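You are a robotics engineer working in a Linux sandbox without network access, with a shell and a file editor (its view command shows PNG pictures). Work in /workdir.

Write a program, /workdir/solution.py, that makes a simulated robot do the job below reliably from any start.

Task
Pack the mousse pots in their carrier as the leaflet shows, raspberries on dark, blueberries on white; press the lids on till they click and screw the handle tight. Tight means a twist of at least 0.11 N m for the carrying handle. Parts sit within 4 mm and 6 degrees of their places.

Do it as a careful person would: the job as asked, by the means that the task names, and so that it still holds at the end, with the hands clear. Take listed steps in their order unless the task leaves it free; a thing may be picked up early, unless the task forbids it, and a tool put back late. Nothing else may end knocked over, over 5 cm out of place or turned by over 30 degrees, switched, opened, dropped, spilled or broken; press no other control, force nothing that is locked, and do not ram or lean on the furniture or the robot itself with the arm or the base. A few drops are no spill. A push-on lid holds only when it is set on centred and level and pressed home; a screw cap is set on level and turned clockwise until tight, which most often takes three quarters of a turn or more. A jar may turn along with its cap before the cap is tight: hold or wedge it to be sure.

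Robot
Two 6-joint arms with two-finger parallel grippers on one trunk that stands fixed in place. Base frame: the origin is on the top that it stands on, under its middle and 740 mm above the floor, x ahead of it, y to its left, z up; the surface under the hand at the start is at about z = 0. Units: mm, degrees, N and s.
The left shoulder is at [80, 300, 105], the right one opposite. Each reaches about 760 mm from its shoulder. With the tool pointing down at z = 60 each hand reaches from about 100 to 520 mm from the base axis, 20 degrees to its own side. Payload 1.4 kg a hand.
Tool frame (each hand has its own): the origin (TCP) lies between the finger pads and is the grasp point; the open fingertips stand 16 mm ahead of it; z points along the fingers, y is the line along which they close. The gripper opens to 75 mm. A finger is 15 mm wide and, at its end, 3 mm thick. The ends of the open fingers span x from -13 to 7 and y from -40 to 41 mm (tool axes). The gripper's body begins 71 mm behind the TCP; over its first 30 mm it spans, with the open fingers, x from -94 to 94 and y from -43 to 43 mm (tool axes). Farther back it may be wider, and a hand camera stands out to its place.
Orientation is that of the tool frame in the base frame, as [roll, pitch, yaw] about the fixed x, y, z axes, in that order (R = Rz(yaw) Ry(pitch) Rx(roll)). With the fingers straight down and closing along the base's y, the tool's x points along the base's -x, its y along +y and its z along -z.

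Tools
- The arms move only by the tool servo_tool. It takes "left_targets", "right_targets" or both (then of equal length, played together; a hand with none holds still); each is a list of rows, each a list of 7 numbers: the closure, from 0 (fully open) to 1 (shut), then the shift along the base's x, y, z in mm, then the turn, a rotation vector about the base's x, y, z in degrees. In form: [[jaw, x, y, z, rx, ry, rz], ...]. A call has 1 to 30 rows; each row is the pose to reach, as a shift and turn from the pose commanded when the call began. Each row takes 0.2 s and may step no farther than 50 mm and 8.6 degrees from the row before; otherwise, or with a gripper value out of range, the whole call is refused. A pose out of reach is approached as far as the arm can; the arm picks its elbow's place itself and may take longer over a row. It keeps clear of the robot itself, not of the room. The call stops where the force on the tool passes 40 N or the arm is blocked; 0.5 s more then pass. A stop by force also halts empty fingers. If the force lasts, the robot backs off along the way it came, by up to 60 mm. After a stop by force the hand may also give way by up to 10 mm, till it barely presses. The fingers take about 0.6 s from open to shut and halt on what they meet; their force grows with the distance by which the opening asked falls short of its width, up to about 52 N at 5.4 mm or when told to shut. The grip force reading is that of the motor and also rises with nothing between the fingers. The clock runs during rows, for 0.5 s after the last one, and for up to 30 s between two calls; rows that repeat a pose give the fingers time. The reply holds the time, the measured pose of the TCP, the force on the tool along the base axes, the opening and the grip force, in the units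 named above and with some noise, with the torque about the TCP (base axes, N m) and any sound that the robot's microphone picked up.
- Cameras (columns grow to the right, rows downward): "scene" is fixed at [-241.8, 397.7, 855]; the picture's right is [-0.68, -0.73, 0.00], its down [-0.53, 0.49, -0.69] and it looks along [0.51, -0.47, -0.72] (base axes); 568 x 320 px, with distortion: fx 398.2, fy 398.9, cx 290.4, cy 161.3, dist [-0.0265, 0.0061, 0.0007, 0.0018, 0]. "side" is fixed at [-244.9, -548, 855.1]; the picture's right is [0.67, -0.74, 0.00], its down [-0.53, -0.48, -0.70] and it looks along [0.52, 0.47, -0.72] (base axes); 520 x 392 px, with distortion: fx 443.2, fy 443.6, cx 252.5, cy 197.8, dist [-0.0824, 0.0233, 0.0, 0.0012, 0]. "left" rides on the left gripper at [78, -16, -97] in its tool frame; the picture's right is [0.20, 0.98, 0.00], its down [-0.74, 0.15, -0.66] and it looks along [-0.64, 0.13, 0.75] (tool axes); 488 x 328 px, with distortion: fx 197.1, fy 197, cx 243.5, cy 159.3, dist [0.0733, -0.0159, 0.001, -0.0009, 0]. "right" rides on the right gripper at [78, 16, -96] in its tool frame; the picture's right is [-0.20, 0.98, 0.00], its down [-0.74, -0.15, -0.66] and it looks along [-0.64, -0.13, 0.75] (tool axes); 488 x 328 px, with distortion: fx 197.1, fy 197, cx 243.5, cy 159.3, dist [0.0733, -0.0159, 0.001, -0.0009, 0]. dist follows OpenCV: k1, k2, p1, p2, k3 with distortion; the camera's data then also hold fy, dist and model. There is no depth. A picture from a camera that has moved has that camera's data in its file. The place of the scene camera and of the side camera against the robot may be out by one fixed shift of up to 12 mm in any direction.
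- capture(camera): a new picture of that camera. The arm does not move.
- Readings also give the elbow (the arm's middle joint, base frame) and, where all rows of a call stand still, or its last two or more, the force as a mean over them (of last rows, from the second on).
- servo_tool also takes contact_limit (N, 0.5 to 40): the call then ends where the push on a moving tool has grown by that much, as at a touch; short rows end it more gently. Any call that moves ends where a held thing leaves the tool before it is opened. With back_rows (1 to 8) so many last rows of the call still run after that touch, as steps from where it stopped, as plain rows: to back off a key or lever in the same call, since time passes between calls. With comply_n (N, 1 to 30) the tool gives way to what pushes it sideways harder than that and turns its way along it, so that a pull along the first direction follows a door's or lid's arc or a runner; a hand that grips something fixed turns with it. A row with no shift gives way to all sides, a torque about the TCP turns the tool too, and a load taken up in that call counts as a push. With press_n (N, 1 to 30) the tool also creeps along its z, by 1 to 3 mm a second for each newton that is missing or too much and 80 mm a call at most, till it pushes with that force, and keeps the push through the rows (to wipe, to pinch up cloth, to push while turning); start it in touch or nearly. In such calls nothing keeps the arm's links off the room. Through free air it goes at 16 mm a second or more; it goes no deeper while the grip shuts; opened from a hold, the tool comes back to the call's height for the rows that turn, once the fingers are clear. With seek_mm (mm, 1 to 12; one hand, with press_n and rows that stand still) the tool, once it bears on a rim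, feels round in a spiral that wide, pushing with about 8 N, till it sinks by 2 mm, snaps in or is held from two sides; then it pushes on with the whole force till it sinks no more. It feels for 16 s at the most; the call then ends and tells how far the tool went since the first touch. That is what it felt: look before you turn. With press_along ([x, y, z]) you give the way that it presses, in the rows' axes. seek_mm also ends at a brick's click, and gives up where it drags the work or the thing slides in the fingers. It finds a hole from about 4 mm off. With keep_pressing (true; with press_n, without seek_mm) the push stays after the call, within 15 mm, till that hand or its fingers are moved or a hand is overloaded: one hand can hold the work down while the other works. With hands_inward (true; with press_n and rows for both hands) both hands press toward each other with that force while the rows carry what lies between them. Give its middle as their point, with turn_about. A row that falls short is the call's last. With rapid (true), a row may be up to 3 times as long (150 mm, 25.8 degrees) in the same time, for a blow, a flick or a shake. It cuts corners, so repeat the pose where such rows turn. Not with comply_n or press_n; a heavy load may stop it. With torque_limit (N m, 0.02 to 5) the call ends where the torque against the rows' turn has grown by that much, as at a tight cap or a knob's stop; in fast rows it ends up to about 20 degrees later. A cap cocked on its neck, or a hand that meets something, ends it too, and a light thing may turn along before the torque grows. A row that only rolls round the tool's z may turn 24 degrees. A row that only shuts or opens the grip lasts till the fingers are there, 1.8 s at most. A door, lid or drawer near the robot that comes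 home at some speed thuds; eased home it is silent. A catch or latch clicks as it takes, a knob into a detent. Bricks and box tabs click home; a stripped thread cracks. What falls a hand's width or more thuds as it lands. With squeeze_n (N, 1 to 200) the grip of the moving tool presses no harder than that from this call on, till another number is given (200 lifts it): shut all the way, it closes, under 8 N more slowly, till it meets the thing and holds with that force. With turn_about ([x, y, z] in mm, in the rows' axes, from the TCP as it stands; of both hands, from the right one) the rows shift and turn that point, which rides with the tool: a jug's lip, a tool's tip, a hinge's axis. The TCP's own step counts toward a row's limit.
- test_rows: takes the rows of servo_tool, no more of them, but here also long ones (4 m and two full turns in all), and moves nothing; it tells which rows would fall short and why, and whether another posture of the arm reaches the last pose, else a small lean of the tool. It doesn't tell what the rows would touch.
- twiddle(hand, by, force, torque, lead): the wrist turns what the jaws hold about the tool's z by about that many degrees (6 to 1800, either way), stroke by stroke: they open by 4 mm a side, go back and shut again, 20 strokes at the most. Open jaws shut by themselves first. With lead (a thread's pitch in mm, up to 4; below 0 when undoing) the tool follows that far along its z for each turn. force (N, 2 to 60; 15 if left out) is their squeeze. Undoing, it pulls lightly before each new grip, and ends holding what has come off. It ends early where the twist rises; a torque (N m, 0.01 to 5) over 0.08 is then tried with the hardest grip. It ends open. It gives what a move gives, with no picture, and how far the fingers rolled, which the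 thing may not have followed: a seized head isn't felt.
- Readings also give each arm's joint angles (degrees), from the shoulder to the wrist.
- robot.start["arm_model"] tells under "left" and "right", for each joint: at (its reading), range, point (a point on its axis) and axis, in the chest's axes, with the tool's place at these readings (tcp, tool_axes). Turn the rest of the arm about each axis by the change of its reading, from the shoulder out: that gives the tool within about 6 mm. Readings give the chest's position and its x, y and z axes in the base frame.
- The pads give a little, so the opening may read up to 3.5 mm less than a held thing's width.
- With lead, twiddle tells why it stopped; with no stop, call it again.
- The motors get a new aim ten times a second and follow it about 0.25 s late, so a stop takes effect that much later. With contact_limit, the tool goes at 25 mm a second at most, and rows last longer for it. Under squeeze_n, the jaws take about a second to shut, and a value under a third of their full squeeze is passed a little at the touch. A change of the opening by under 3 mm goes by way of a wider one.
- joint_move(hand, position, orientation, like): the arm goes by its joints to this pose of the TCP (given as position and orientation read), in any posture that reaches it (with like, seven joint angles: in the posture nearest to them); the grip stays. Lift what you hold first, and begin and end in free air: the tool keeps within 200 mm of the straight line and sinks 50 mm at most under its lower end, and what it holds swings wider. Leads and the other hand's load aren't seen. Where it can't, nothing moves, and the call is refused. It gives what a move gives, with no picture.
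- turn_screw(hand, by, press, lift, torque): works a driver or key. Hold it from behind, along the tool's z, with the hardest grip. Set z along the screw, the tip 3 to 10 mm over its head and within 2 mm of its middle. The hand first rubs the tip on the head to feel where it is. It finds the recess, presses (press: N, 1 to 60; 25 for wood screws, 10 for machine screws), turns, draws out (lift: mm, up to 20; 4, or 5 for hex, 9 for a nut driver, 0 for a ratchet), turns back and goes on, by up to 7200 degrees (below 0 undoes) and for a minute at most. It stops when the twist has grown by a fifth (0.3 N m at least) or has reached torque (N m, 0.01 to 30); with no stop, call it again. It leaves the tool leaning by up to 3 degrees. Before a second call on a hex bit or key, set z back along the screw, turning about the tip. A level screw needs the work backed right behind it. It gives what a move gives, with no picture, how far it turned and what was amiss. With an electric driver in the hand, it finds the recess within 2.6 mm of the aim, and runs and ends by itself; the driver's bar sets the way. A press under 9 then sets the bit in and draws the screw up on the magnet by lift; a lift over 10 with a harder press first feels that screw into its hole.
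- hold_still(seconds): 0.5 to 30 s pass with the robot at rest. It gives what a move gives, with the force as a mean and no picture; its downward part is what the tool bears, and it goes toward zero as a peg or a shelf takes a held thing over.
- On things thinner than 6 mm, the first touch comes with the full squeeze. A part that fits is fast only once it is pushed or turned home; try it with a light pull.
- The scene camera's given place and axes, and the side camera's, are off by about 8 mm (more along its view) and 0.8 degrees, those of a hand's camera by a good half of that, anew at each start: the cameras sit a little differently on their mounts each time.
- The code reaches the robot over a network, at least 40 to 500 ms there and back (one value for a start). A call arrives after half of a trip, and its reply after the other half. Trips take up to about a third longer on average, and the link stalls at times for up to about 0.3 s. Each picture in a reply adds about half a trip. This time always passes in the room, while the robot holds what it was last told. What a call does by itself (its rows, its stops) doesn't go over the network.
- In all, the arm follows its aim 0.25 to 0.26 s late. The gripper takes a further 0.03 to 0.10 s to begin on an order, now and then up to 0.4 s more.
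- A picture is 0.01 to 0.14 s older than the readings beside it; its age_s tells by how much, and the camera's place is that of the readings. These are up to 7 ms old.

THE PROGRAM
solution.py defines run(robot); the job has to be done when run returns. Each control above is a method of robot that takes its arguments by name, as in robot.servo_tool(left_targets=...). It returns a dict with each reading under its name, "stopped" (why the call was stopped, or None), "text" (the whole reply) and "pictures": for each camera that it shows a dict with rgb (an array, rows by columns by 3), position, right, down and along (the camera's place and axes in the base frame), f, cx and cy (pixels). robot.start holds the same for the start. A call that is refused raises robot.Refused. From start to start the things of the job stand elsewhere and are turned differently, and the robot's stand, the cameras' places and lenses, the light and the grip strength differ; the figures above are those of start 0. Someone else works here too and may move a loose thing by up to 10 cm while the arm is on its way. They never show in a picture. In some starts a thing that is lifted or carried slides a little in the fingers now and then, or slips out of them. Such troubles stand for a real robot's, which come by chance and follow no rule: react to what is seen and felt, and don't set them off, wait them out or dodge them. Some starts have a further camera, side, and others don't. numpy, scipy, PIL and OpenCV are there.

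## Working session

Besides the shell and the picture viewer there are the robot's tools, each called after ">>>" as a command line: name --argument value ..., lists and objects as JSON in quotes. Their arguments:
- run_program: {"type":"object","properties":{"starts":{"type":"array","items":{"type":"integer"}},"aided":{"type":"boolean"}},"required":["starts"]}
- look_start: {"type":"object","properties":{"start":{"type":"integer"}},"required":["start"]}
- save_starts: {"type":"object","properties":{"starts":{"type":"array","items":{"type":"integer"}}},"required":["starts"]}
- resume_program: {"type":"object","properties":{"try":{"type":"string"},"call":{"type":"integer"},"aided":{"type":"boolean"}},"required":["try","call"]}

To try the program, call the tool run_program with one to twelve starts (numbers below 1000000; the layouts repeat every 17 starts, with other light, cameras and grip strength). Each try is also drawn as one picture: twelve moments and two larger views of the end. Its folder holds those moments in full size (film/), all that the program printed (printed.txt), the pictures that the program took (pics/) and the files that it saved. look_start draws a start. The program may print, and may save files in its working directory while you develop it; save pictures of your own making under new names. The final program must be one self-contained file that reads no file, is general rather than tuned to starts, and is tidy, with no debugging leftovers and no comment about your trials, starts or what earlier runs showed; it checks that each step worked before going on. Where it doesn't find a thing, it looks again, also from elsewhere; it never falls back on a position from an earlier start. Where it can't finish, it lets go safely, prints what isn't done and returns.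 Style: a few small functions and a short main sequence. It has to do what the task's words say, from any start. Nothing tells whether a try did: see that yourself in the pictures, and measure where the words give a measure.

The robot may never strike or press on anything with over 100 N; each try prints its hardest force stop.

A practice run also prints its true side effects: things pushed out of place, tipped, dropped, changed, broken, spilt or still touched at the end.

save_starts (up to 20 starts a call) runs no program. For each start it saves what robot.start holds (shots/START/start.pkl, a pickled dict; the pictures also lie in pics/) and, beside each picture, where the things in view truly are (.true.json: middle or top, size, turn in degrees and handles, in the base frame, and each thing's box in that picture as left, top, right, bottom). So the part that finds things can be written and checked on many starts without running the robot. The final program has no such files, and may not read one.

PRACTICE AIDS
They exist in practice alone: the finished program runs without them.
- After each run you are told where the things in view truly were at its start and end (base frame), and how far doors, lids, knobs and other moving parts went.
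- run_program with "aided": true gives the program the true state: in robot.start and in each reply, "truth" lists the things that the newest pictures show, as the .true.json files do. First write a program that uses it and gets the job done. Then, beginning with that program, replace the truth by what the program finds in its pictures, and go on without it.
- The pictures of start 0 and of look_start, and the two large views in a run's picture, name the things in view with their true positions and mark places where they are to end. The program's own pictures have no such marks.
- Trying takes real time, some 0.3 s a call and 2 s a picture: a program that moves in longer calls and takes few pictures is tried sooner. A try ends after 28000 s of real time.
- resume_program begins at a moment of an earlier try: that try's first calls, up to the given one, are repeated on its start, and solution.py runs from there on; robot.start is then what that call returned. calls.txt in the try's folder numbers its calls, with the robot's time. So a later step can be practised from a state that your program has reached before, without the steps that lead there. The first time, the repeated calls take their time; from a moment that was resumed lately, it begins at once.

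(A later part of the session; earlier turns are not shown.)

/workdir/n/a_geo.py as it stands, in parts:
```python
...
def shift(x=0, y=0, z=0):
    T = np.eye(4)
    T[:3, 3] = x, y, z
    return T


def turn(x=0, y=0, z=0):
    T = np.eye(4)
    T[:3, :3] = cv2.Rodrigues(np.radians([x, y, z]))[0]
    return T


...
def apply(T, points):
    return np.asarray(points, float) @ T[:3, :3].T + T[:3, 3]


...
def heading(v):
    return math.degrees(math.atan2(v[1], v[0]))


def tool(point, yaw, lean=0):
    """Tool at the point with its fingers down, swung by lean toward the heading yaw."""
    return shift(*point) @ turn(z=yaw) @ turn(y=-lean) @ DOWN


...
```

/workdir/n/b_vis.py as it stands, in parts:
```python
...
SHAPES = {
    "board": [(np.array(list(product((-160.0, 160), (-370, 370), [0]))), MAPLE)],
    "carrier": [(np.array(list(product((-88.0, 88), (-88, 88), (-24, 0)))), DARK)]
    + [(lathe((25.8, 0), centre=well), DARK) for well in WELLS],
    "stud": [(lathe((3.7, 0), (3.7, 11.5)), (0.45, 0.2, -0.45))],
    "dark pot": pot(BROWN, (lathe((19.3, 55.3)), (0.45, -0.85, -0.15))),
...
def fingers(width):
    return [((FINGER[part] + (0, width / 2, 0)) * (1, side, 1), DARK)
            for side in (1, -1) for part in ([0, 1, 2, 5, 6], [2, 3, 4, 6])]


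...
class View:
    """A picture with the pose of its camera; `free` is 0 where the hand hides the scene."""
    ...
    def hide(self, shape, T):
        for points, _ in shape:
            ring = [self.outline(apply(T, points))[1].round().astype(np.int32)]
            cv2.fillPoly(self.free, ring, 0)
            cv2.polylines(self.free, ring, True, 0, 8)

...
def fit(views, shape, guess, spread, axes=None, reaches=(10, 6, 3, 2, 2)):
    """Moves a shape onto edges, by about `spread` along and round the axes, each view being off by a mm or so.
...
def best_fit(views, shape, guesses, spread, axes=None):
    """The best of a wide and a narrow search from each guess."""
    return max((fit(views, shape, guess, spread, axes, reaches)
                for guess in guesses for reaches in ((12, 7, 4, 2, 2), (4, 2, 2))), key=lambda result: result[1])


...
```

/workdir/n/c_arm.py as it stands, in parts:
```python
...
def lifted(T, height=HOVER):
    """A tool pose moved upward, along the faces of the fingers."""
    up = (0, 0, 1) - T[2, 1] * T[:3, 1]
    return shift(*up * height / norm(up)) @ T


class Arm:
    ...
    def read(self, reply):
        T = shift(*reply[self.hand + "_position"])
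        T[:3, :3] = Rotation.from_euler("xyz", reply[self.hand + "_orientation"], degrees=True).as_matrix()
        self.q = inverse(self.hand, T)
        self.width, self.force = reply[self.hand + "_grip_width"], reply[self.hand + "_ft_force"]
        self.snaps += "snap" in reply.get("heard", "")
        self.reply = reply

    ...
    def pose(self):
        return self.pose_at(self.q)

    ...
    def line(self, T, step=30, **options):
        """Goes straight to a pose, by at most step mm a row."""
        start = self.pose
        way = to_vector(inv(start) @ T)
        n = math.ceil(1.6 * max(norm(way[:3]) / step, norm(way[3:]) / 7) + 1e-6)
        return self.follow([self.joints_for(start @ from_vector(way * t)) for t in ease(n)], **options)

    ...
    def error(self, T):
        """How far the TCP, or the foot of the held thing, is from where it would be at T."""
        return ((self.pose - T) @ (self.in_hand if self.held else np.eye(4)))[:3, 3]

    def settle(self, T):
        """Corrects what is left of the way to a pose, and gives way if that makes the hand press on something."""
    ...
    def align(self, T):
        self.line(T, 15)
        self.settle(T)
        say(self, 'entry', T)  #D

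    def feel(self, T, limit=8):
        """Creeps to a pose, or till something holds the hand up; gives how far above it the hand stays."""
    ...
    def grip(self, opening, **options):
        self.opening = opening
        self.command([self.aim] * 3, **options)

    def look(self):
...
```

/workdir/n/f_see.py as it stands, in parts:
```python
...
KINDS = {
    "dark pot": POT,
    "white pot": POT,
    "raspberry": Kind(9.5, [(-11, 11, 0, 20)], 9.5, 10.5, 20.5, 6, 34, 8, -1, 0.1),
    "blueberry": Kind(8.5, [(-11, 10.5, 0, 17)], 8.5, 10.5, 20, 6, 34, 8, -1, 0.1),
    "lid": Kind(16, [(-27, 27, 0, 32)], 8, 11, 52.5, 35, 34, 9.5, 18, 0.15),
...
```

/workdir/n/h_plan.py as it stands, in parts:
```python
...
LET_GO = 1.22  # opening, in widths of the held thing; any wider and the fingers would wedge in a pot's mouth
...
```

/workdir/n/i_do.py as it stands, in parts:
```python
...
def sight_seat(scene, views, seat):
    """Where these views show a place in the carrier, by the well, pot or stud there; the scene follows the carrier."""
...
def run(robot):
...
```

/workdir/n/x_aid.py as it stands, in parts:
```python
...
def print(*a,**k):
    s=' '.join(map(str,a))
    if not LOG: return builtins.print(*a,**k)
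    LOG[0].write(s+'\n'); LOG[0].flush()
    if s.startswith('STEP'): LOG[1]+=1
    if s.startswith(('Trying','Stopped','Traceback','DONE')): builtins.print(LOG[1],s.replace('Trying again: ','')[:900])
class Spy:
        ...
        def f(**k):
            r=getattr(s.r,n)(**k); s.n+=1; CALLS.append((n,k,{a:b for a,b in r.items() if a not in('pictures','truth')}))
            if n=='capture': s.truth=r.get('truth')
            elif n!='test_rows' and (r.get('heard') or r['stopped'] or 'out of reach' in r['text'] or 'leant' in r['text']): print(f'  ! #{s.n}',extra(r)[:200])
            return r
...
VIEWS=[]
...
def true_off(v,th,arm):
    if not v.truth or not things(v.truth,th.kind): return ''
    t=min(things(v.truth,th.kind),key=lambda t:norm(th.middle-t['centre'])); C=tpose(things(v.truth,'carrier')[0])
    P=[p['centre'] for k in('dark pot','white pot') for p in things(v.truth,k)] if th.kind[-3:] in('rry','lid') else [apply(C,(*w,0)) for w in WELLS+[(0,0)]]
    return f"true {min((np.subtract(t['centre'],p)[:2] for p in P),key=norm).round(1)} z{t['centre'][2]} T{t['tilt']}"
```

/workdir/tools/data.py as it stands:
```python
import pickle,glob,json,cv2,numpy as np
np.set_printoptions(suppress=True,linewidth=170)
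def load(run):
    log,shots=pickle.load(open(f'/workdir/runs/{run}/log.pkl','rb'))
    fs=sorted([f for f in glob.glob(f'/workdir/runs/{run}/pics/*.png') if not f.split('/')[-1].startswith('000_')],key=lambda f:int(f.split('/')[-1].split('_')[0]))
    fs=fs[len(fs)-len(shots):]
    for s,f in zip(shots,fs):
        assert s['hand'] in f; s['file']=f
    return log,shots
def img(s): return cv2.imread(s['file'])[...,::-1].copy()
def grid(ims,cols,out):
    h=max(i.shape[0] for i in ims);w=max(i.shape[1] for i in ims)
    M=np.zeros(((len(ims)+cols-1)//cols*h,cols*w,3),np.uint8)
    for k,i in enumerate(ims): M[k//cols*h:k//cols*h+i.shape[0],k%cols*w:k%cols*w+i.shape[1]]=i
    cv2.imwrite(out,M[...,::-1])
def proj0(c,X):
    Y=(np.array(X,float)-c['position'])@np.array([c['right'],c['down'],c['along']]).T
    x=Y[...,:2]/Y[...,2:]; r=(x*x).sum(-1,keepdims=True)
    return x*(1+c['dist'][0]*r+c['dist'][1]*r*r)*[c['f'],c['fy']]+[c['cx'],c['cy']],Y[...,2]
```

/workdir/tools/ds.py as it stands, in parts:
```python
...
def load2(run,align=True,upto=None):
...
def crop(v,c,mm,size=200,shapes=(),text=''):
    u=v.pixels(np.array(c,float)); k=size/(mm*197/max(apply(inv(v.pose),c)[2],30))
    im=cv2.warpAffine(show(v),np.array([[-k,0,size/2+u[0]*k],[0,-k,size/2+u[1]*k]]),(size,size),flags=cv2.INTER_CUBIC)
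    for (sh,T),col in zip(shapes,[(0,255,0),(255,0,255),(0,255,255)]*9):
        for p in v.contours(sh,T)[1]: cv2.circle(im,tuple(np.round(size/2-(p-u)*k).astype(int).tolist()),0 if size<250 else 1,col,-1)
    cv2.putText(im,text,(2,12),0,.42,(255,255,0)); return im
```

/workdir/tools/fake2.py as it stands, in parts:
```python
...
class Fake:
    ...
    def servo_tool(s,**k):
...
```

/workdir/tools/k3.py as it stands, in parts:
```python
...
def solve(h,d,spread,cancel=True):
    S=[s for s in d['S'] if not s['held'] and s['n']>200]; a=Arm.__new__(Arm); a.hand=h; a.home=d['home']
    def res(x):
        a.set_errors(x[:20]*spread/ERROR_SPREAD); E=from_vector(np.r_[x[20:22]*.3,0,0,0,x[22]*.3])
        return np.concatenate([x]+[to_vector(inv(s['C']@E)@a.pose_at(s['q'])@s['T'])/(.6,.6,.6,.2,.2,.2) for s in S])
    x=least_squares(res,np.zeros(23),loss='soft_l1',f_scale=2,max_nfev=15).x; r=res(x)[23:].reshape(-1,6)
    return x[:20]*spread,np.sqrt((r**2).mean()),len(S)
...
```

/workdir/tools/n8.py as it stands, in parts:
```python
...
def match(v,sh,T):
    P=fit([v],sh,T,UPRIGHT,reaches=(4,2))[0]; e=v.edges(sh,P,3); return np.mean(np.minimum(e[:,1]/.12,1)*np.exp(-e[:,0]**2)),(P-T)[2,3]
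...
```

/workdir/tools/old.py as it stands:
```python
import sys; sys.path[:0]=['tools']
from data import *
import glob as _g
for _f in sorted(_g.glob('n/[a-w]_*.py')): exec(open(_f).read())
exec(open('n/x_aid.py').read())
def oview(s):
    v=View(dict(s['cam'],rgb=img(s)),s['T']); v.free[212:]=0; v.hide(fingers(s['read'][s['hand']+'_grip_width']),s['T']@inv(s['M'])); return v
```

```bash
cd /workdir && export OMP_NUM_THREADS=1 OPENBLAS_NUM_THREADS=1 && grep -n "def grid" -A6 tools/data.py; cat > tools/vw.py <<'E'
# vw.py RUN:i,j,k[@x,y,z][/mm] ... : crops round the tagged thing (or a point), overlay of believed pose
from ds import *
import sys,re
ims=[]
for a in sys.argv[1:]:
    m=re.match(r'([^:]+):([\d,]+)(?:@([-\d,]+))?(?:/(\d+))?',a); V,arms,d=load2(m[1],align=False)
    for i in map(int,m[2].split(',')):
        v=V[i]; tag=v.tag
        c=np.array(eval(m[3]),float) if m[3] else apply(tag[2],(0,0,KINDS[tag[1]].middle))
        ims.append(crop(v,c,int(m[4] or 110),240,[(SHAPES[tag[1]],tag[2])] if tag else [],f'{m[1][9:]} v{i} {tag and tag[0]}'))
n=min(5,len(ims))
while len(ims)%n: ims.append(ims[0]*0)
cv2.imwrite('v/a.png',np.vstack([np.hstack(ims[i:i+n]) for i in range(0,len(ims),n)])[...,::-1])
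E
cd /workdir; PYTHONPATH=tools python3 tools/vw.py 026_start15:77,79 026_start15:80,81,82,88,89,90,91,92@284,-10,80; PYTHONPATH=tools python3 - <<'E'
from ds import *
d=pickle.load(open('runs/026_start15/data.pkl','rb'))
for i in (43,78,79,80,81,89,90,91,92,93):
    T=d['views'][i]['truth']; print(i,[(t['name'][:4],t['centre'],t['tilt']) for t in T if norm(np.subtract(t['centre'][:2],(284,-10)))<25 or 'carrier' in t['name']])
E
./cl 026_start15 534 544
```

```text
11:def grid(ims,cols,out):
12-    h=max(i.shape[0] for i in ims);w=max(i.shape[1] for i in ims)
13-    M=np.zeros(((len(ims)+cols-1)//cols*h,cols*w,3),np.uint8)
14-    for k,i in enumerate(ims): M[k//cols*h:k//cols*h+i.shape[0],k%cols*w:k%cols*w+i.shape[1]]=i
15-    cv2.imwrite(out,M[...,::-1])
16-def proj0(c,X):
17-    Y=(np.array(X,float)-c['position'])@np.array([c['right'],c['down'],c['along']]).T
535 capture
536 l 4r [-0.4 0.2 -34.] t813.2 p[278. -13.5 114.3] q[-54.5 13.4 92.2 52.6 0. -5.9] F[-0.6 -0.2 0.1] w20.8
537 l 2r [-0.2 -0.1 -6.4] t814.4 p[277.7 -13.3 109.7] q[-54.6 13.5 93. 51.8 0.1 -5.9] F[0.7 -0.2 0.4] w20.8
538 l 3r [-0.3 -0.1 -11.7] [8] t815.8 p[277.7 -13.2 99.4] q[-54.5 13.7 95.2 49.5 0.1 -6.] F[-0.1 0.6 -0.1] w20.8
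539 l 1r [0. -1. 0.2] [8] t816.7 p[277.7 -13.2 99.4] q[-54.5 13.7 95.2 49.5 0.1 -6.] F[0. 0.3 -0.1] w20.8
540 l 2r [0. -1. 0.2] t817.8 p[277.2 -13.9 98.7] q[-54.7 13.8 95.2 49.5 0.1 -6.] F[-0.1 1. 1.3] w20.8
541 l 3r [0. 0. 0.] t819.3 p[277.2 -13.8 98.7] q[-54.6 13.8 95.2 49.5 0.1 -6.] F[-0.6 0.5 0.4] w25.8
542 l 10r [1.2 1. 47.3] t822.1 p[278.2 -12.9 142.1] q[-54.4 13.8 85.3 59.5 -0. -5.8] F[-0.1 0.5 0.3] w25.8
544 captureTraceback (most recent call last):
  File "/workdir/tools/vw.py", line 2, in <module>
    from ds import *
  File "/workdir/tools/ds.py", line 1, in <module>
    from old import *
  File "/workdir/tools/old.py", line 2, in <module>
    from data import *
  File "/workdir/tools/data.py", line 1, in <module>
    import pickle,glob,json,cv2,numpy as np
ModuleNotFoundError: No module named 'cv2'
Traceback (most recent call last):
  File "<stdin>", line 1, in <module>
  File "/workdir/tools/ds.py", line 1, in <module>
    from old import *
  File "/workdir/tools/old.py", line 2, in <module>
    from data import *
  File "/workdir/tools/data.py", line 1, in <module>
    import pickle,glob,json,cv2,numpy as np
ModuleNotFoundError: No module named 'cv2'
```

View /workdir/v/a.png

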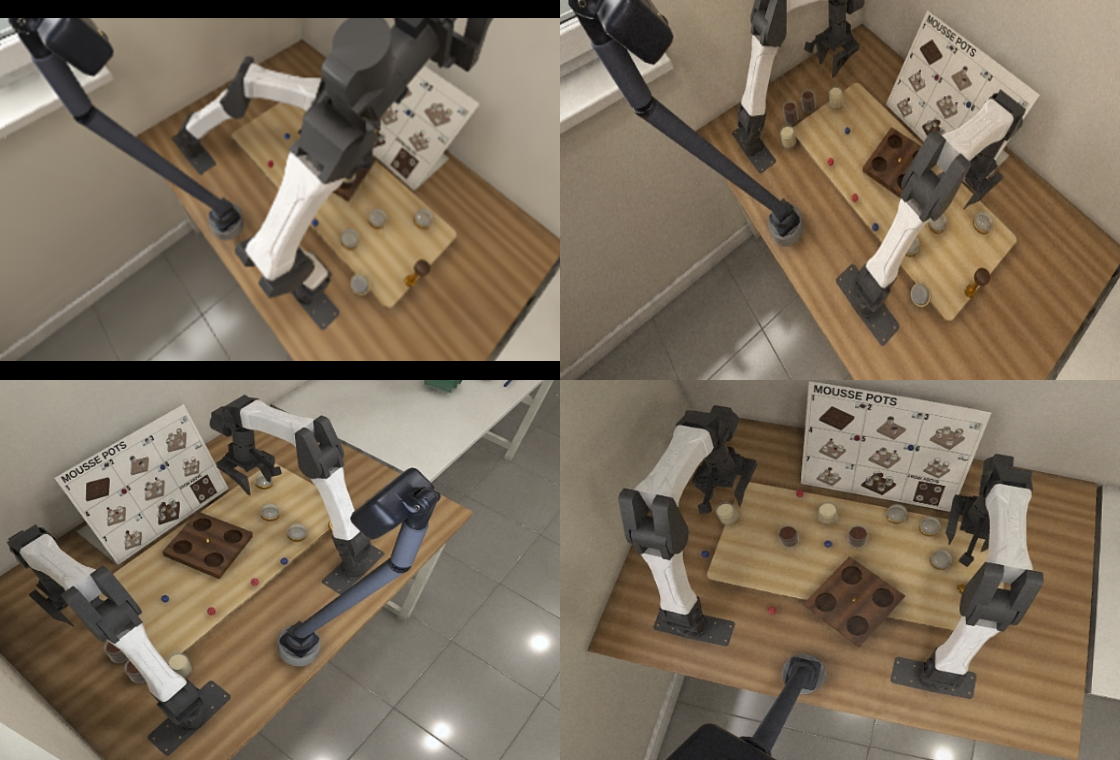

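```bash
cd /workdir && export OMP_NUM_THREADS=1 OPENBLAS_NUM_THREADS=1 && rm v/a.png; python3 tools/vw.py 026_start15:77,79 026_start15:80,81,82,88,89,90,91,92@284,-10,80; python3 - <<'E'
import pickle,numpy as np
d=pickle.load(open('runs/026_start15/data.pkl','rb'))
for i in (43,79,80,89,90,91,92,93):
    T=d['views'][i]['truth']; print(i,[(t['name'][:4],t['centre'],t['tilt']) for t in T if np.linalg.norm(np.subtract(t['centre'][:2],(284,-10)))<25 or 'carrier' in t['name']])
E
```

```text
43 [('pot ', [333.0, 39.0, 33.0], 0), ('dark', [282.0, -9.0, 52.0], 0)]
79 [('pot ', [333.0, 39.0, 33.0], 0), ('rasp', [283.0, -10.0, 128.0], 0), ('dark', [282.0, -9.0, 52.0], 0)]
80 [('pot ', [333.0, 39.0, 33.0], 0), ('rasp', [288.0, -15.0, 83.0], 0), ('dark', [282.0, -9.0, 52.0], 0)]
89 [('pot ', [333.0, 39.0, 33.0], 0), ('rasp', [288.0, -15.0, 83.0], 0), ('dark', [282.0, -9.0, 52.0], 0)]
90 [('pot ', [333.0, 39.0, 33.0], 0), ('rasp', [289.0, -15.0, 84.0], 1), ('dark', [282.0, -8.0, 52.0], 1)]
91 [('pot ', [333.0, 39.0, 33.0], 0), ('rasp', [283.0, -11.0, 159.0], 1), ('dark', [276.0, -5.0, 126.0], 3)]
92 [('pot ', [333.0, 39.0, 33.0], 0), ('rasp', [282.0, -7.0, 125.0], 1), ('dark', [275.0, -2.0, 93.0], 3)]
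93 [('pot ', [333.0, 39.0, 33.0], 0), ('rasp', [284.0, -8.0, 125.0], 22), ('dark', [274.0, 1.0, 59.0], 45)]
```

View /workdir/v/a.png

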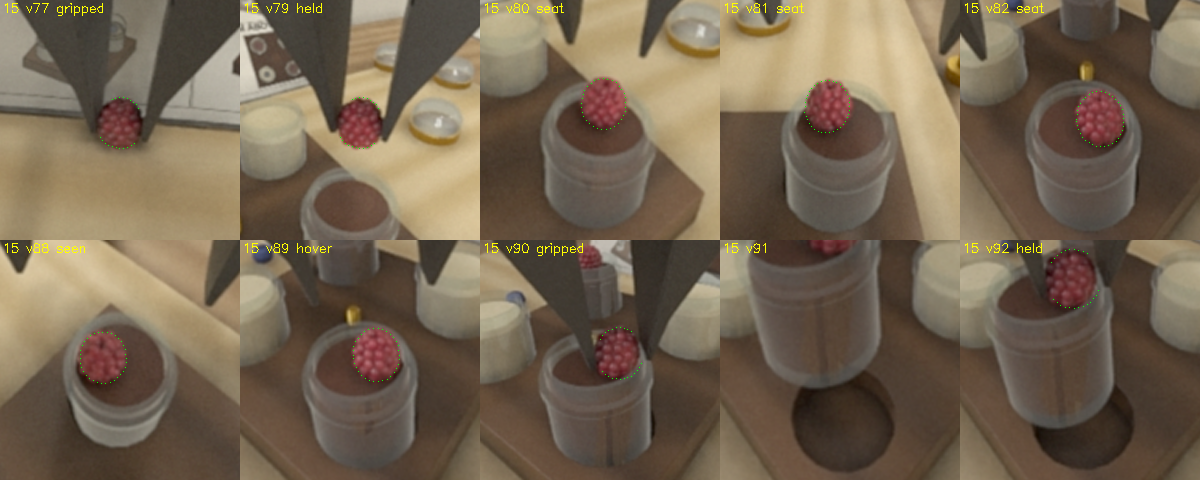

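```bash
cd /workdir && export OMP_NUM_THREADS=1 OPENBLAS_NUM_THREADS=1 && cat tools/n1.py tools/n2.py; python3 tools/n1.py 026_start{8,9,11,12,14,16} | cut -c1-330
```

```text
# history of berry offsets (truth) and carrier pose by step
import pickle,sys,numpy as np,re
for run in sys.argv[1:]:
    d=pickle.load(open(f'runs/{run}/data.pkl','rb'))
    steps=[int(l.split()[-1]) for l in open(f'runs/{run}/log.txt') if l.startswith('STEP (')]
    H={}
    for v in d['views']:
        T=v['truth'] or []; s=sum(v['n']>x for x in steps)
        for t in T:
            if 'carrier' in t['name']: k='C'; val=(*map(int,t['centre'][:2]),int(t['yaw']))
            elif 'berry' in t['name'] and 80<t['centre'][2]<85:
                P=[p for p in T if 'mousse pot' in p['name'] and np.hypot(*np.subtract(t['centre'],p['centre'])[:2])<9]
                if not P: continue
                k=(t['name'][0],*np.sign(np.subtract(P[0]['centre'],H['C'][-1][1]))[:2]); val=tuple(map(int,np.subtract(t['centre'],P[0]['centre'])[:2]))
            else: continue
            h=H.setdefault(k,[])
            if not h or h[-1][1]!=val: h.append((s,val))
    print(run)
    for k,h in H.items(): print('  ',k[0],' '.join(f"{s}:{','.join(map(str,v))}" for s,v in h))
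# berry placement: release shift in the tool's horizontal axes
from ds import *
import re
for run in sys.argv[1:]:
    d=pickle.load(open(f'runs/{run}/data.pkl','rb')); C=pickle.load(open(f'runs/{run}/calls.pkl','rb')); arms={}
    for x in d['arms']: a=Arm.__new__(Arm); a.__dict__.update(x); arms[a.hand]=a
    V=d['views']; n0=V[0]['n']-[i for i,c in enumerate(C) if c and c[0]=='capture'][0]
    for i,v in enumerate(V):
        if v['tag'] and v['tag'][0]=='held' and 'berry' in v['tag'][1] and V[i+1]['tag'] and V[i+1]['tag'][0]=='seat':
            k=v['tag'][1]; a=arms[v['hand']]; a.snaps=0; P=a.pose_at(v['q']); c=apply(v['tag'][2],(0,0,KINDS[k].middle))
            near=lambda w,ks,c: np.array(min([t['centre'] for k in ks for t in things(w['truth'],k)] or [[np.nan]*3],key=lambda p:norm((p-c)[:2])))
            b0=near(v,[k],c); b1=near(V[i+1],[k],c); p0=near(v,['dark pot','white pot'],c); p1=near(V[i+1],['dark pot','white pot'],c)
            L=[]
            for n in range(v['n']+1,V[i+1]['n']):
                name,kw,r=C[n-n0]
                if name=='servo_tool': a.read(r); L.append((a.pose,a.width,np.array(r[a.hand+'_ft_force'])))
            j=[m for m,l in enumerate(L) if l[1]>v['width']+1][0]; R=turn(z=heading(P[:,1])-90)[:3,:3]; h=apply(inv(P),c)
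            down=apply(L[j-1][0],h); s=apply(V[i+3]['tag'][2],(0,0,KINDS[k].middle))
            f=lambda x:(x@R)[:2].round(1)
            print(run[-2:],k[0],a.hand[0],'lean%d'%tilt(DOWN@P),'final',f(b1-p1),'pre',f(b0+down-c-p0),'shift',f(b1-(b0+down-c)),'vis',f(s-down),'open',((apply(L[j][0],h)-down)@R).round(1),'up',f(apply(L[j+1][0],h)-down),'w',L[j][1],'pot',f(p1-p0))
026_start8
   C 0:330,-92,-87 0:330,-91,-87 0:330,-91,-88
   r 0:-1,1 0:0,1
   r 0:1,-2 0:-1,-3 0:0,-3
   b 0:2,-1 0:1,-1
   b 0:1,-1 0:-1,1 0:-1,0 0:-1,1
026_start9
   C 0:306,5,-180
   r 0:4,-2 0:4,-3 0:2,-2 0:2,-1 0:-1,2
026_start11
   C 0:214,-72,153
   r 0:1,0 0:3,1
   r 0:0,-1
   b 0:0,0
   b 0:-1,0 0:-5,0 0:-4,0
026_start12
   C 0:333,-60,-90
   r 0:0,0
   r 0:-2,0 0:2,0 0:2,1 0:2,0
   b 0:-1,0 0:-1,1
   b 0:-1,-1 0:-2,-1 0:-2,0 0:-2,-1
026_start14
   C 0:276,-62,173
   r 0:-2,-1 0:0,1
   r 0:0,0
   b 0:-1,1
026_start16
   C 0:333,-60,-90
   r 0:0,1
   r 0:2,1 0:1,1
   b 0:-1,0 0:-2,-1
   b 0:-2,-1 0:-2,0
```

```bash
cd /workdir && export OMP_NUM_THREADS=1 OPENBLAS_NUM_THREADS=1 && sed -i "s/if l.startswith('STEP (')/if l.startswith('STEP') and 'screw' not in l/" tools/n1.py && python3 tools/n1.py 026_start{8,11,12} | cut -c1-330; python3 tools/n2.py 026_start{8,9,11,12,14,15,16} | sed 's/  */ /g; s/\[ /[/g; s/\. / /g; s/\.\]/]/g' | cut -c1-150; HIDE="carrier s\|seen\|hover\|grip\|round" W=170 ./lg 026_start11 9 12 | grep -v "seat\|STEP"
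```

```text
026_start8
   C 0:330,-92,-87 3:330,-91,-87 13:330,-91,-88
   r 5:-1,1 11:0,1
   r 6:1,-2 12:-1,-3 13:0,-3
   b 7:2,-1 9:1,-1
   b 8:1,-1 8:-1,1 13:-1,0 13:-1,1
026_start11
   C 0:214,-72,153
   r 5:1,0 11:3,1
   r 6:0,-1
   b 7:0,0
   b 8:-1,0 9:-5,0 12:-4,0
026_start12
   C 0:333,-60,-90
   r 5:0,0
   r 6:-2,0 6:2,0 10:2,1 12:2,0
   b 7:-1,0 9:-1,1
   b 8:-1,-1 10:-2,-1 11:-2,0 13:-2,-1
t8 r r lean19 final [-0.1 1.4] pre [0.3 0.3] shift [-0.4 1.1] vis [-1.5 -0.1] open [-0 -0.2 0.1] up [-1 -0.2] w 25.9 pot [0 0]
t8 r r lean25 final [-0.2 -2.2] pre [-0.9 1.3] shift [1.3 -2.7] vis [-0.8 -1.6] open [4.9 0.5 1.1] up [9.1 0.5] w 25.5 pot [0.5 0.9]
t8 b l lean20 final [1.9 1.1] pre [2.4 0.2] shift [-0.5 1 ] vis [-1.2 -0.4] open [-0.1 -0.2 -0.1] up [0.7 0.4] w 23.7 pot [0 0]
t8 b r lean20 final [0.3 -1.4] pre [-0.4 -0.2] shift [0.2 -2 ] vis [-0.7 -1.1] open [0.4 0.8 -1.2] up [1.8 -0.2] w 23.7 pot [-0.5 -0.9]
t8 b r lean15 final [-0.3 1.4] pre [-0.7 0.5] shift [0.4 0.9] vis [-0.7 0.9] open [-0.1 -0.4 -0 ] up [-0.1 -0.5] w 23.3 pot [0 0]
t9 r l lean25 final [4.1 1.8] pre [1.1 0.3] shift [2.9 2.9] vis [2.4 1.3] open [-0.4 0.2 -0.3] up [0.1 -0.1] w 25.8 pot [-0.1 1.4]
t9 r r lean19 final [0.2 -2.8] pre [0.6 0 ] shift [-0.4 -2.9] vis [0.2 -1.3] open [-0.1 -0.1 -0 ] up [1 -0.8] w 25.4 pot [0 0]
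t9 r r lean24 final [0.6 2.2] pre [1.3 0.1] shift [-0.8 2.1] vis [-0.8 0.8] open [-0.4 -0.3 -0.4] up [0.1 -0.3] w 25.8 pot [0 0]
11 r l lean15 final [0.4 0.9] pre [0.5 0.5] shift [-0.1 0.4] vis [-0.2 -0.3] open [-0 -0.1 -0.1] up [-0.6 1 ] w 25.9 pot [0 0]
11 r l lean24 final [0.9 -0.4] pre [1.3 -0 ] shift [-0.4 -0.4] vis [-0.9 -0.4] open [-0 0.1 0 ] up [0.4 -0.2] w 25.9 pot [0 0]
11 b l lean20 final [0 0] pre [0.2 0.2] shift [-0.2 -0.2] vis [-1.3 0.3] open [0.6 -0.3 0.9] up [1.2 -0.6] w 23.4 pot [0 0]
11 b l lean14 final [-0.5 -0.8] pre [-0.2 -0.2] shift [-0.4 -0.6] vis [-1 0.2] open [0.4 0.7 0.7] up [0.8 0.6] w 23.6 pot [0 0]
12 r r lean19 final [0 0] pre [-0 0.5] shift [0 -0.5] vis [-1.6 1 ] open [-0.1 -0.1 -0.2] up [-0 -0.2] w 25.5 pot [0 0]
12 r l lean24 final [-1 -1.7] pre [-0.6 0.1] shift [-0.4 -1.9] vis [-1.2 -1.8] open [0.3 -0.1 0.2] up [0.4 -0.8] w 25.5 pot [0 0]
12 r r lean19 final [1.5 -1.3] pre [2.2 -0.2] shift [-0.7 -1.1] vis [0 -0.5] open [0 -0.2 -0.1] up [-0.2 -0.2] w 25.6 pot [0 0]
12 b l lean19 final [-0.6 -0.8] pre [-0.3 -0.2] shift [-0.4 -0.6] vis [-2.1 -0.3] open [0.1 0.1 -0.1] up [0.4 -0.1] w 23.6 pot [0 0]
12 b r lean20 final [-1.4 -0.4] pre [-0.9 -0.1] shift [-0.5 -0.3] vis [-1.4 0.4] open [0.4 -0.1 -0.1] up [0.7 -0.9] w 22.8 pot [0 0]
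14 r l lean15 final [0.1 -2.2] pre [0.3 0 ] shift [0.8 -2.7] vis [0 -1.5] open [-0.1 -0 0 ] up [1.4 0.2] w 24.5 pot [0.9 -0.4]
14 r r lean25 final [0.9 0.5] pre [1.1 -0.6] shift [-0.3 1.1] vis [-0.8 0.1] open [-0.9 -0.2 -2.2] up [-0 -0.4] w 24.5 pot [0 0]
14 r l lean29 final [0 0] pre [0.2 -0.2] shift [-0.2 0.2] vis [-0.7 0.3] open [0.9 -0.3 -1.3] up [0.5 -0.2] w 25.1 pot [0 0]
14 b l lean20 final [-1.3 -0.5] pre [-0 -0] shift [-0.4 -0.9] vis [-0.5 -0.1] open [1.4 -1.2 1.9] up [2.5 -0.4] w 24.2 pot [0.9 -0.4]
15 r l lean14 final [-1.2 -1.9] pre [-0.4 0.3] shift [-0.7 -2.2] vis [-1.7 -1.6] open [-0.5 -0.6 -0.4] up [-1.5 -0.4] w 24.5 pot [0 0]
15 r l lean20 final [8.5 0.7] pre [0.8 0.3] shift [7.6 0.4] vis [7.4 0.9] open [-0.1 0.1 0 ] up [-0.1 0.8] w 25.8 pot [0 0]
15 r l lean14 final [4.3 136.8] pre [17.4 2 ] shift [-13.9 135.4] vis [-2.6 -0.6] open [-7.7 -0.6 -1.1] up [-19.4 1.7] w 25.8 pot [-0.8 0.6]
15 r l lean10 final [88.6 39.5] pre [18.4 1.7] shift [70.3 37.9] vis [-3.3 -0.1] open [-6.1 0.5 0.4] up [-13 2.2] w 25.8 pot [0 0]
15 r l lean15 final [86.6 31.8] pre [14.7 3.4] shift [73.2 29.9] vis [-0 -1.6] open [-1.5 0.5 0.2] up [-26.8 2.3] w 26.0 pot [1.3 1.5]
15 r l lean10 final [1.1 137.9] pre [15.4 -1.3] shift [-13.5 138.6] vis [-1.7 1.5] open [-4.2 0.3 -0.8] up [-15.9 1.3] w 24.5 pot [0.8 -0.6]
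16 r r lean30 final [0.6 0.8] pre [1.3 0.6] shift [-0.6 0.1] vis [-0.8 -1.3] open [0.1 -0.5 -0.2] up [-2 -0.3] w 24.3 pot [0 0]
16 r l lean20 final [0.1 2.2] pre [0.6 0.8] shift [-0.5 1.5] vis [-1.7 -0.4] open [0.2 -0.2 -0.2] up [0.6 1.3] w 24.6 pot [0 0]
16 b l lean14 final [-0.5 -0.9] pre [0.3 -0.1] shift [-0.8 -0.7] vis [-2 -1.1] open [-0.3 -0.2 -0.3] up [1.3 0.5] w 24.3 pot [0 0]
16 b l lean30 final [-0.4 -2.2] pre [-0.5 -0.4] shift [0.1 -1.8] vis [-2.4 -0.4] open [-0.1 -0.1 -0.1] up [-0.2 -0.3] w 23.5 pot [0 0]
 plan right cost 1.6 lean 15 room 22 inset 0 goal [147. -92. 73.] tip 0 n 8 [-28. -9. 133. 43. 4. -12.] [ 65. -14. 124. 58. 2. -0.]
 #743 t1122 entry [ 0.3 -0.1 -0.8 0. -0. 0. ] F [-0.1, 0.0, -0.9] w 75.1 
 local s0.74 [146.55 -91.27 73.05] [-0.65 0.04 0.08]
 v108 held 0.66/0.62 [ 0.3 -0.2 2.1 -0. -3.8 0. ] [146.7 -89.9 136.9] T0.0 s0.75 | err [ 0.7 3.1 -0.1] T1
 local s0.55 [147.19 -90.62 73.27] [-0.85 -0.01 0.12]
 #761 t1147 entry [ 0.4 -0.3 -0. -0. -0.1 -0.1] F [-0.8, -0.3, -0.6] w 52.6 
 #762 t1149 lip [-0.2 0.8 2. 0.2 0. 0.1] F [1.0, -0.7, -0.6] w 52.6 
 ! #763 heard: snap | stopped in row 4 (right hand): touch
 ! #764 stopped in row 5 (right hand): touch
 #765 t1153 down [ 0.2 0.3 -0.4 -0.4 0.1 -0.2] F [-0.4, -0.3, 3.4] w 52.6 snaps 1
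 local s0.47 [148.8 -90.77 73.04] [-0.24 0.21 0.04]
 off 0.8 true [0. 0.] z89.0 T0
 plan right cost 2.2 lean 20 room 22 inset 0 goal [281. -49. 73.] tip 0 n 6 [11. 28. 90. 44. -0. 5.] [ 47. 6. 106. 51. 1. 3.]
 #787 t1179 entry [-0.4 0.2 -0.4 -0.1 0.2 -0.1] F [-0.2, -0.6, -1.0] w 74.5 snaps 1
 local s0.64 [278.61 -48.68 73.34] [-0.54 -0.14 0.14]
 v114 held 0.70/0.62 [ 0.3 0.1 1.1 -0. -2.2 -0. ] [278.6 -49.5 133.3] T0.3 s0.64 | err [0.6 2.5 1.3] T0
 local s0.38 [280.37 -47.67 72.76] [-0.4 0.39 0.13]
 #806 t1205 entry [ 0.2 -0.3 -0.1 -0.1 -0.1 -0.1] F [0.6, 0.9, 0.4] w 52.6 snaps 1
 #807 t1206 lip [-0.2 -0.4 3.5 0.1 -0. -0.1] F [-0.3, 0.3, 0.7] w 52.6 snaps 1
 ! #808 heard: snap | stopped in row 4 (right hand): touch
 ! #809 stopped in row 4 (right hand): touch
 #810 t1210 down [-0. -0.5 1. -0.1 0.3 -0.1] F [-1.6, -1.0, -0.8] w 52.6 snaps 2
 local s0.52 [280.96 -48.03 72.35] [0.29 0.24 0.11]
 off 1.0 true [0. 0.] z89.0 T0
 plan right cost 2.0 lean 15 room 22 inset 0 goal [194. -3. 73.] tip 0 n 8 [ 6. 12. 112. 43. 1. 0.] [ 64. 8. 103. 56. 2. -1.]
 #832 t1236 entry [ 0.4 -0.4 -0.5 0.1 -0. -0.2] F [0.5, 1.0, 1.1] w 74.5 snaps 2
 local s0.62 [192.78 -5.01 72.53] [ 0.45 -0.81 0.05]
 v120 held 0.67/0.62 [ 0. -0.2 1.3 -0. -2.3 -0. ] [192.4 -3.2 134.1] T0.3 s0.71 | err [ 1.4 3.8 -0.9] T0
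 local s0.54 [193.52 -4.32 72.83] [ 0.36 -0.8 0.11]
 #856 t1267 entry [-0.4 -0.1 -0.5 0.1 0.3 -0.2] F [-0.4, 0.7, -0.2] w 52.6 snaps 2
 #857 t1268 lip [ 0.3 1.1 6.7 0.5 -0.3 -0. ] F [-0.3, 0.1, 3.5] w 52.6 snaps 2
 ! #858 heard: snap | stopped in row 5 (right hand): touch
 ! #859 stopped in row 5 (right hand): touch
 #860 t1273 down [ 0.6 1.2 -0.5 0.6 -0.5 0. ] F [0.0, -0.5, -1.6] w 52.6 snaps 3
 local s0.26 [194.46 -3.29 72.83] [ 0.21 -0.42 0.03]
 off 1.2 true [0. 0.] z89.0 T0
 plan right cost 2.4 lean 20 room 22 inset 0 goal [ 235. -135. 73.] tip 0 n 6 [21. 38. 74. 50. -1. 7.] [ 41. -15. 125. 52. 3. -3.]
 #879 t1296 entry [ 0.2 -0.3 -0.3 -0.1 0.1 -0.2] F [2.0, 1.0, 0.2] w 74.5 snaps 3
 local s0.81 [ 235.17 -135.77 73.32] [ 0.04 -0.24 0.01]
 v126 held 0.66/0.58 [ 0.1 -0.1 2.3 0. -2.9 -0. ] [ 235. -136.6 135.9] T0.3 s0.65 | err [1. 1.4 0.9] T0
 local s0.54 [ 236.53 -136.17 73.61] [ 0.33 -0.31 -0.03]
 #900 t1327 entry [-0.1 -0.1 0.2 0.1 -0. 0.2] F [0.2, -0.5, 0.3] w 52.6 snaps 3
 #901 t1328 lip [ 0.1 -0. 4.5 0.1 -0. 0.1] F [-0.3, 0.5, -0.6] w 52.6 snaps 3
 ! #902 heard: snap | stopped in row 5 (right hand): touch
 ! #903 stopped in row 3 (right hand): touch
 #904 t1333 down [-0.1 -0. 0.4 -0.3 0.1 0.1] F [-0.7, -0.3, -0.1] w 52.6 snaps 4
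 local s0.18 [ 234.6 -136.56 73.25] [-0.09 -1.51 -0.07]
 off 1.2 true [0. 0.] z89.0 T0
```

```bash
cd /workdir && export OMP_NUM_THREADS=1 OPENBLAS_NUM_THREADS=1
cat > n/exp/e9.py <<'E'
def go(robot,scene,arms,arm):
    th=arm.held; kind=KINDS[th.kind]; shape=SHAPES[th.kind]
    v=arm.look(); goal=sight_seat(scene,[v],th.seat@turn(z=heading((inv(scene.carrier)@th.pose)[:,0]))); target=goal@inv(arm.in_hand); R=turn(z=heading(target[:,1])-90)[:3,:3]; hand=arm.in_hand
    def where(g):
        arm.held=None; v=arm.look(); v=View(v.picture,v.pose); T,s=best_fit([v],shape,[g],(4,4,.01,.01,.01,.01)); return T
    for i in range(20):
        mode,dz=i%2,(1,-1,2.5,0,1)[i//2%5]
        arm.held=th; arm.align(shift(z=13)@target); arm.feel(shift(z=dz)@target); arm.settle(shift(z=dz)@target); e=arm.error(target); F=arm.force; w=arm.width
        A=where(arm.pose@hand); P=arm.pose
        if mode:
            arm.opening=LET_GO*w; arm.read(robot.servo_tool(**{arm.hand+'_targets':[[1-o/75,0,0,0,0,0,0] for o in np.linspace(w-1.5,arm.opening,20)]}))
        else: arm.grip(LET_GO*w)
        B=where(goal); P2=arm.pose; w2=arm.width
        arm.line(lifted(arm.pose,20),8); C=where(goal); f=lambda T:(T[:3,3]@R)[:2].round(1)
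        print('X slow' if mode else 'X fast',dz,'z%.1f'%e[2],'F',F[2],'w',w,w2,'A',f(A-goal),'B-A',f(B-A),'C-B',f(C-B),'tool',((P2-P)[:3,3]@R).round(1),true_off(VIEWS[-1],th,arm))
        g=shift(*(C-goal)[:2,3])@target; arm.grip(27); arm.align(shift(z=14)@g); arm.feel(g); arm.settle(g); arm.grip(0,squeeze_n=6); hand=inv(arm.pose)@C; hand=arm.in_hand=shift(y=-apply(hand,(0,0,kind.grip))[1])@hand; target=goal@inv(hand)
E
./rs 026_start15 79 e9
```

```text
call 535 left ('held', 'raspberry')
```

>>> resume_program --try "026_start15" --call 535 --aided true

```text
start 15: the program ran to its end; ended at 1394 s after 465 calls; force stops 0; side effects: mp berry0 is still touched; picture: runs/027_start15/film.png
truly, at the start (base frame, mm): pot carrier middle [333.0, 39.0, 33.0], turned -90.0 degrees; dark mousse pot middle [214.0, 440.0, 35.0], turned 72.0 degrees; raspberry middle [498.0, 144.0, 25.0], turned 170.0 degrees; white mousse pot middle [168.0, 228.0, 29.0], turned 0.0 degrees; blueberry middle [370.0, 190.0, 24.0], turned -127.0 degrees; white mousse pot middle [385.0, 395.0, 44.0], turned -103.0 degrees; blueberry middle [529.0, 279.0, 9.0], turned -148.0 degrees; dark mousse pot middle [158.0, 315.0, 29.0], turned 70.0 degrees; raspberry middle [313.0, 443.0, 10.0], turned 118.0 degrees; dome lid middle [415.0, -304.0, 31.0], turned -161.0 degrees; dome lid middle [349.0, -181.0, 31.0], turned -166.0 degrees; dome lid middle [196.0, 60.0, 31.0], turned 91.0 degrees; dome lid middle [502.0, -268.0, 31.0], turned 18.0 degrees; carrying handle middle [165.0, -120.0, 57.0], turned 27.0 degrees; maple board middle [353.0, 39.0, 8.0], turned -90.0 degrees; mousse pot leaflet middle [630.0, 34.0, 133.0], turned -90.0 degrees
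truly, at the end (base frame, mm): pot carrier middle [333.0, 39.0, 33.0], turned -90.0 degrees; dark mousse pot middle [383.0, 87.0, 52.0], turned -20.0 degrees; raspberry middle [282.0, -8.0, 83.0], turned 124.0 degrees; white mousse pot middle [284.0, 87.0, 52.0], turned -46.0 degrees; blueberry middle [370.0, 190.0, 24.0], turned -127.0 degrees; white mousse pot middle [381.0, -10.0, 52.0], turned -159.0 degrees; dark mousse pot middle [285.0, -11.0, 52.0], turned -107.0 degrees; raspberry middle [382.0, 86.0, 83.0], turned 45.0 degrees; dome lid middle [415.0, -304.0, 31.0], turned -161.0 degrees; dome lid middle [349.0, -181.0, 31.0], turned -166.0 degrees; dome lid middle [196.0, 60.0, 31.0], turned 91.0 degrees; dome lid middle [502.0, -268.0, 31.0], turned 18.0 degrees; carrying handle middle [165.0, -120.0, 57.0], turned 27.0 degrees; maple board middle [353.0, 39.0, 8.0], turned -90.0 degrees; mousse pot leaflet middle [630.0, 34.0, 133.0], turned -90.0 degrees
```

```bash
cd /workdir; ./mk; grep "^X\|PUSH\|Trace" runs/027_start15/log.txt | sed 's/  */ /g; s/\[ /[/g; s/\. / /g; s/\.\]/]/g'
```

```text
X fast 1 z1.4 F 2.9 w 20.8 25.8 A [-1.2 0.4] B-A [2.5 0.5] C-B [0.3 0.2] tool [-0.1 -0.1 -0.3] true [2 -1] z83.0 T0
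X slow 1 z0.3 F 0.0 w 20.8 24.2 A [0.2 0.4] B-A [-1.7 0.1] C-B [1.8 0 ] tool [0.7 0.5 0.7] true [0 1] z83.0 T0
X fast -1 z-0.1 F 2.2 w 21.0 26.0 A [-1.3 0.6] B-A [0.3 -0.4] C-B [0.8 0.1] tool [3.2 -0.4 0.5] true [-1 1] z83.0 T0
X slow -1 z-0.2 F 3.0 w 20.8 25.0 A [-0.2 0.3] B-A [-0 -0.6] C-B [1.4 -0.1] tool [2.1 -0.3 -0.1] true [0 0] z83.0 T0
X fast 2.5 z3.1 F 0.5 w 20.8 25.8 A [-0.3 0.7] B-A [-0.3 -0.2] C-B [0.3 -0 ] tool [-0.5 0.3 -2.7] true [-1 1] z83.0 T0
X slow 2.5 z3.2 F -0.3 w 20.8 25.2 A [0.4 0.3] B-A [0 -0.6] C-B [0.4 1.1] tool [-0.3 -0 -0.5] true [0 1] z83.0 T0
X fast 0 z-0.0 F 1.2 w 21.0 26.0 A [0.1 0.7] B-A [0.1 -0.6] C-B [0.5 -0.1] tool [0.2 -0.2 -0 ] true [-1 0] z83.0 T0
X slow 0 z0.5 F 0.3 w 20.8 24.5 A [-0.6 0.5] B-A [0.4 0.7] C-B [0.1 -0.4] tool [0.2 0.4 0.1] true [-1 1] z83.0 T0
X fast 1 z0.8 F 1.2 w 20.8 25.8 A [-0.7 0.6] B-A [0.8 -0.1] C-B [0.4 0.9] tool [-0.1 0.2 0.1] true [-1 2] z83.0 T0
X slow 1 z1.9 F 0.0 w 20.5 24.5 A [-1.5 -0 ] B-A [1.2 -0.2] C-B [0.5 0.9] tool [-0.2 0.1 -0.2] true [-1 2] z83.0 T0
X fast 1 z0.4 F 0.8 w 20.5 24.5 A [-1.1 0.2] B-A [0.7 -0.5] C-B [-0.6 0.5] tool [-0.1 0.1 0.2] true [-2 3] z83.0 T0
X slow 1 z1.3 F -0.6 w 20.5 24.5 A [-1.2 0.3] B-A [0.1 -0.4] C-B [-0.1 1 ] tool [-0.4 -0 -1.1] true [-2 3] z83.0 T0
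X fast -1 z-0.1 F 2.3 w 20.5 24.2 A [0.2 0.7] B-A [0 0] C-B [0.9 -0.2] tool [-1.1 0.8 -0 ] true [0 1] z83.0 T0
X slow -1 z0.1 F 4.2 w 20.5 25.0 A [-0.2 0.5] B-A [0.7 -0.5] C-B [0.2 0.6] tool [3 -0.5 0 ] true [-2 2] z83.0 T0
X fast 2.5 z2.7 F -0.2 w 20.5 25.5 A [-2.3 -0.3] B-A [2.9 0 ] C-B [-1 -0.2] tool [1.3 0.2 -0.4] true [-2 2] z83.0 T0
X slow 2.5 z2.6 F 0.8 w 20.2 24.0 A [-1 -0.1] B-A [2.2 -0.1] C-B [0.1 -0.3] tool [-1.3 -0.2 -1.4] true [-2 1] z83.0 T0
X fast 0 z0.5 F 0.1 w 20.5 25.5 A [1.3 0.2] B-A [2.6 0.1] C-B [0.7 0.5] tool [-1.2 -0.5 0.2] true [1 -1] z83.0 T0
 #931 t1304 PUSH [-0.4 -0.3 5.1 -0.4 -0.2 -0 ] F [-0.5, 0.4, 6.6] w 27.5 snaps 0
X slow 0 z0.2 F 2.2 w 20.0 24.5 A [0.6 -0.6] B-A [0.5 0.5] C-B [0.5 1.1] tool [0.4 0.5 -0 ] true [-2 2] z83.0 T0
X fast 1 z0.6 F -0.8 w 19.8 24.0 A [-0.5 0.1] B-A [0.3 -0.1] C-B [-0.8 0.1] tool [1.3 -0.3 2 ] true [-4 4] z83.0 T0
X slow 1 z0.5 F 0.4 w 20.0 24.0 A [0.2 0.4] B-A [0.5 -0.4] C-B [-0.8 -0.3] tool [-0.6 -0.2 -0.4] true [-3 3] z83.0 T0
```

```bash
cd /workdir && export OMP_NUM_THREADS=1 OPENBLAS_NUM_THREADS=1; cat > tools/o2.py <<'E'
# local z of berries: inspect views (free z) vs hover+gripped pair
from ds import *
from multiprocessing import Pool
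cv2.setNumThreads(1)
def tri(views,k,T):
    A=np.zeros((3,3)); b=np.zeros(3)
    for v in views:
        P,s=fit([v],SHAPES[k],T,(4,4,4,.01,.01,.01),reaches=(6,3,2,2)); d=apply(P,(0,0,9))-v.pose[:3,3]; d/=norm(d); M=np.eye(3)-np.outer(d,d); A+=M; b+=M@v.pose[:3,3]
    return np.linalg.solve(A+1e-6*np.eye(3),b)-apply(T,(0,0,9))
def one(run):
    V,arms,d=load2(run,align=False); out=[]; last=None
    for i,v in enumerate(V):
        if v.tag and v.tag[0]=='hover' and 'berry' in v.tag[1]:
            k,T=v.tag[1:]; g=V[i+1]; c=apply(T,(0,0,9))
            if last is not None and norm(c-last)<6: continue
            last=c; rel=np.full(3,np.nan)
            if g.tag and g.tag[0]=='gripped':
                g=View(g.picture,g.pose); g.hide(fingers(V[i+1].width+3),V[i+1].tool); rel=(fit([g],SHAPES[k],T,(4,4,.01,.01,.01,.01),reaches=(6,3,2,2))[0]-T)[:3,3]@turn(z=heading(v.tool[:,1])-90)[:3,:3]; z2=tri([v,g],k,T)[2]
            else: z2=np.nan
            I=V[i-5:i]; own=[w for w in I if w.arm is v.arm]
            z1=(fit(I,SHAPES[k],T,(3,3,4,.01,.01,.01),reaches=(6,3,2,2))[0]-T)[2,3]
            z3=(fit([v],SHAPES[k],T,(9,9,9,.01,.01,.01),reaches=(6,3,2,2))[0]-T)[2,3]
            out.append((f'{run[9:]} {k[0]} {v.arm.hand[0]} {c.round()} J3 {v.q[2]:.0f} own{len(own)}',z1,z2,z3,rel[0]))
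    return out
R=[f'026_start{n}' for n in (8,9,11,12,14,16)]+[f'022_start{n}' for n in (0,5,10,13,15)]
O=sum(Pool(2).map(one,R),[]); Z=np.array([o[1:] for o in O]); ok=~np.isnan(Z).any(1)
for o in O:
    if np.nanmax(abs(np.array(o[1:3])))>3: print(o[0],np.round(o[1:],1))
print(len(Z),np.nanmean(Z,0),np.nanstd(Z,0)); print(np.corrcoef(Z[ok].T))
E
python3 tools/o2.py
```

```text
multiprocessing.pool.RemoteTraceback: 
"""
Traceback (most recent call last):
  File "/workdir/tools/o2.py", line 14, in one
    k,T=v.tag[1:]; g=V[i+1]; c=apply(T,(0,0,9))
                     ~^^^^^
IndexError: list index out of range
"""

The above exception was the direct cause of the following exception:

Traceback (most recent call last):
  File "/workdir/tools/o2.py", line 26, in <module>
    O=sum(Pool(2).map(one,R),[]); Z=np.array([o[1:] for o in O]); ok=~np.isnan(Z).any(1)
          ~~~~~~~~~~~^^^^^^^
IndexError: list index out of range
```

```bash
cd /workdir && export OMP_NUM_THREADS=1 OPENBLAS_NUM_THREADS=1 && sed -i 's/enumerate(V):/enumerate(V[:-1]):/' tools/o2.py && python3 tools/o2.py
```

```text
8 b l [353. 298.  10.] J3 120 own5 [ -0.4 -15.3  -0.5  -1.4]
11 r l [144. 122.  11.] J3 119 own3 [-0.5  5.1 -2.   0.2]
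5 b l [153. 514.  10.] J3 127 own5 [1.2 3.3 0.9 1.5]
15 r l [500. 145.  25.] J3 71 own5 [ 0.1 -3.4 -2.3 -0.8]
51 [ 0.46  0.33 -0.98  0.47] [0.54 2.67 1.05 0.69]
[[ 1.    0.19 -0.07  0.27]
 [ 0.19  1.   -0.11  0.64]
 [-0.07 -0.11  1.    0.01]
 [ 0.27  0.64  0.01  1.  ]]
```

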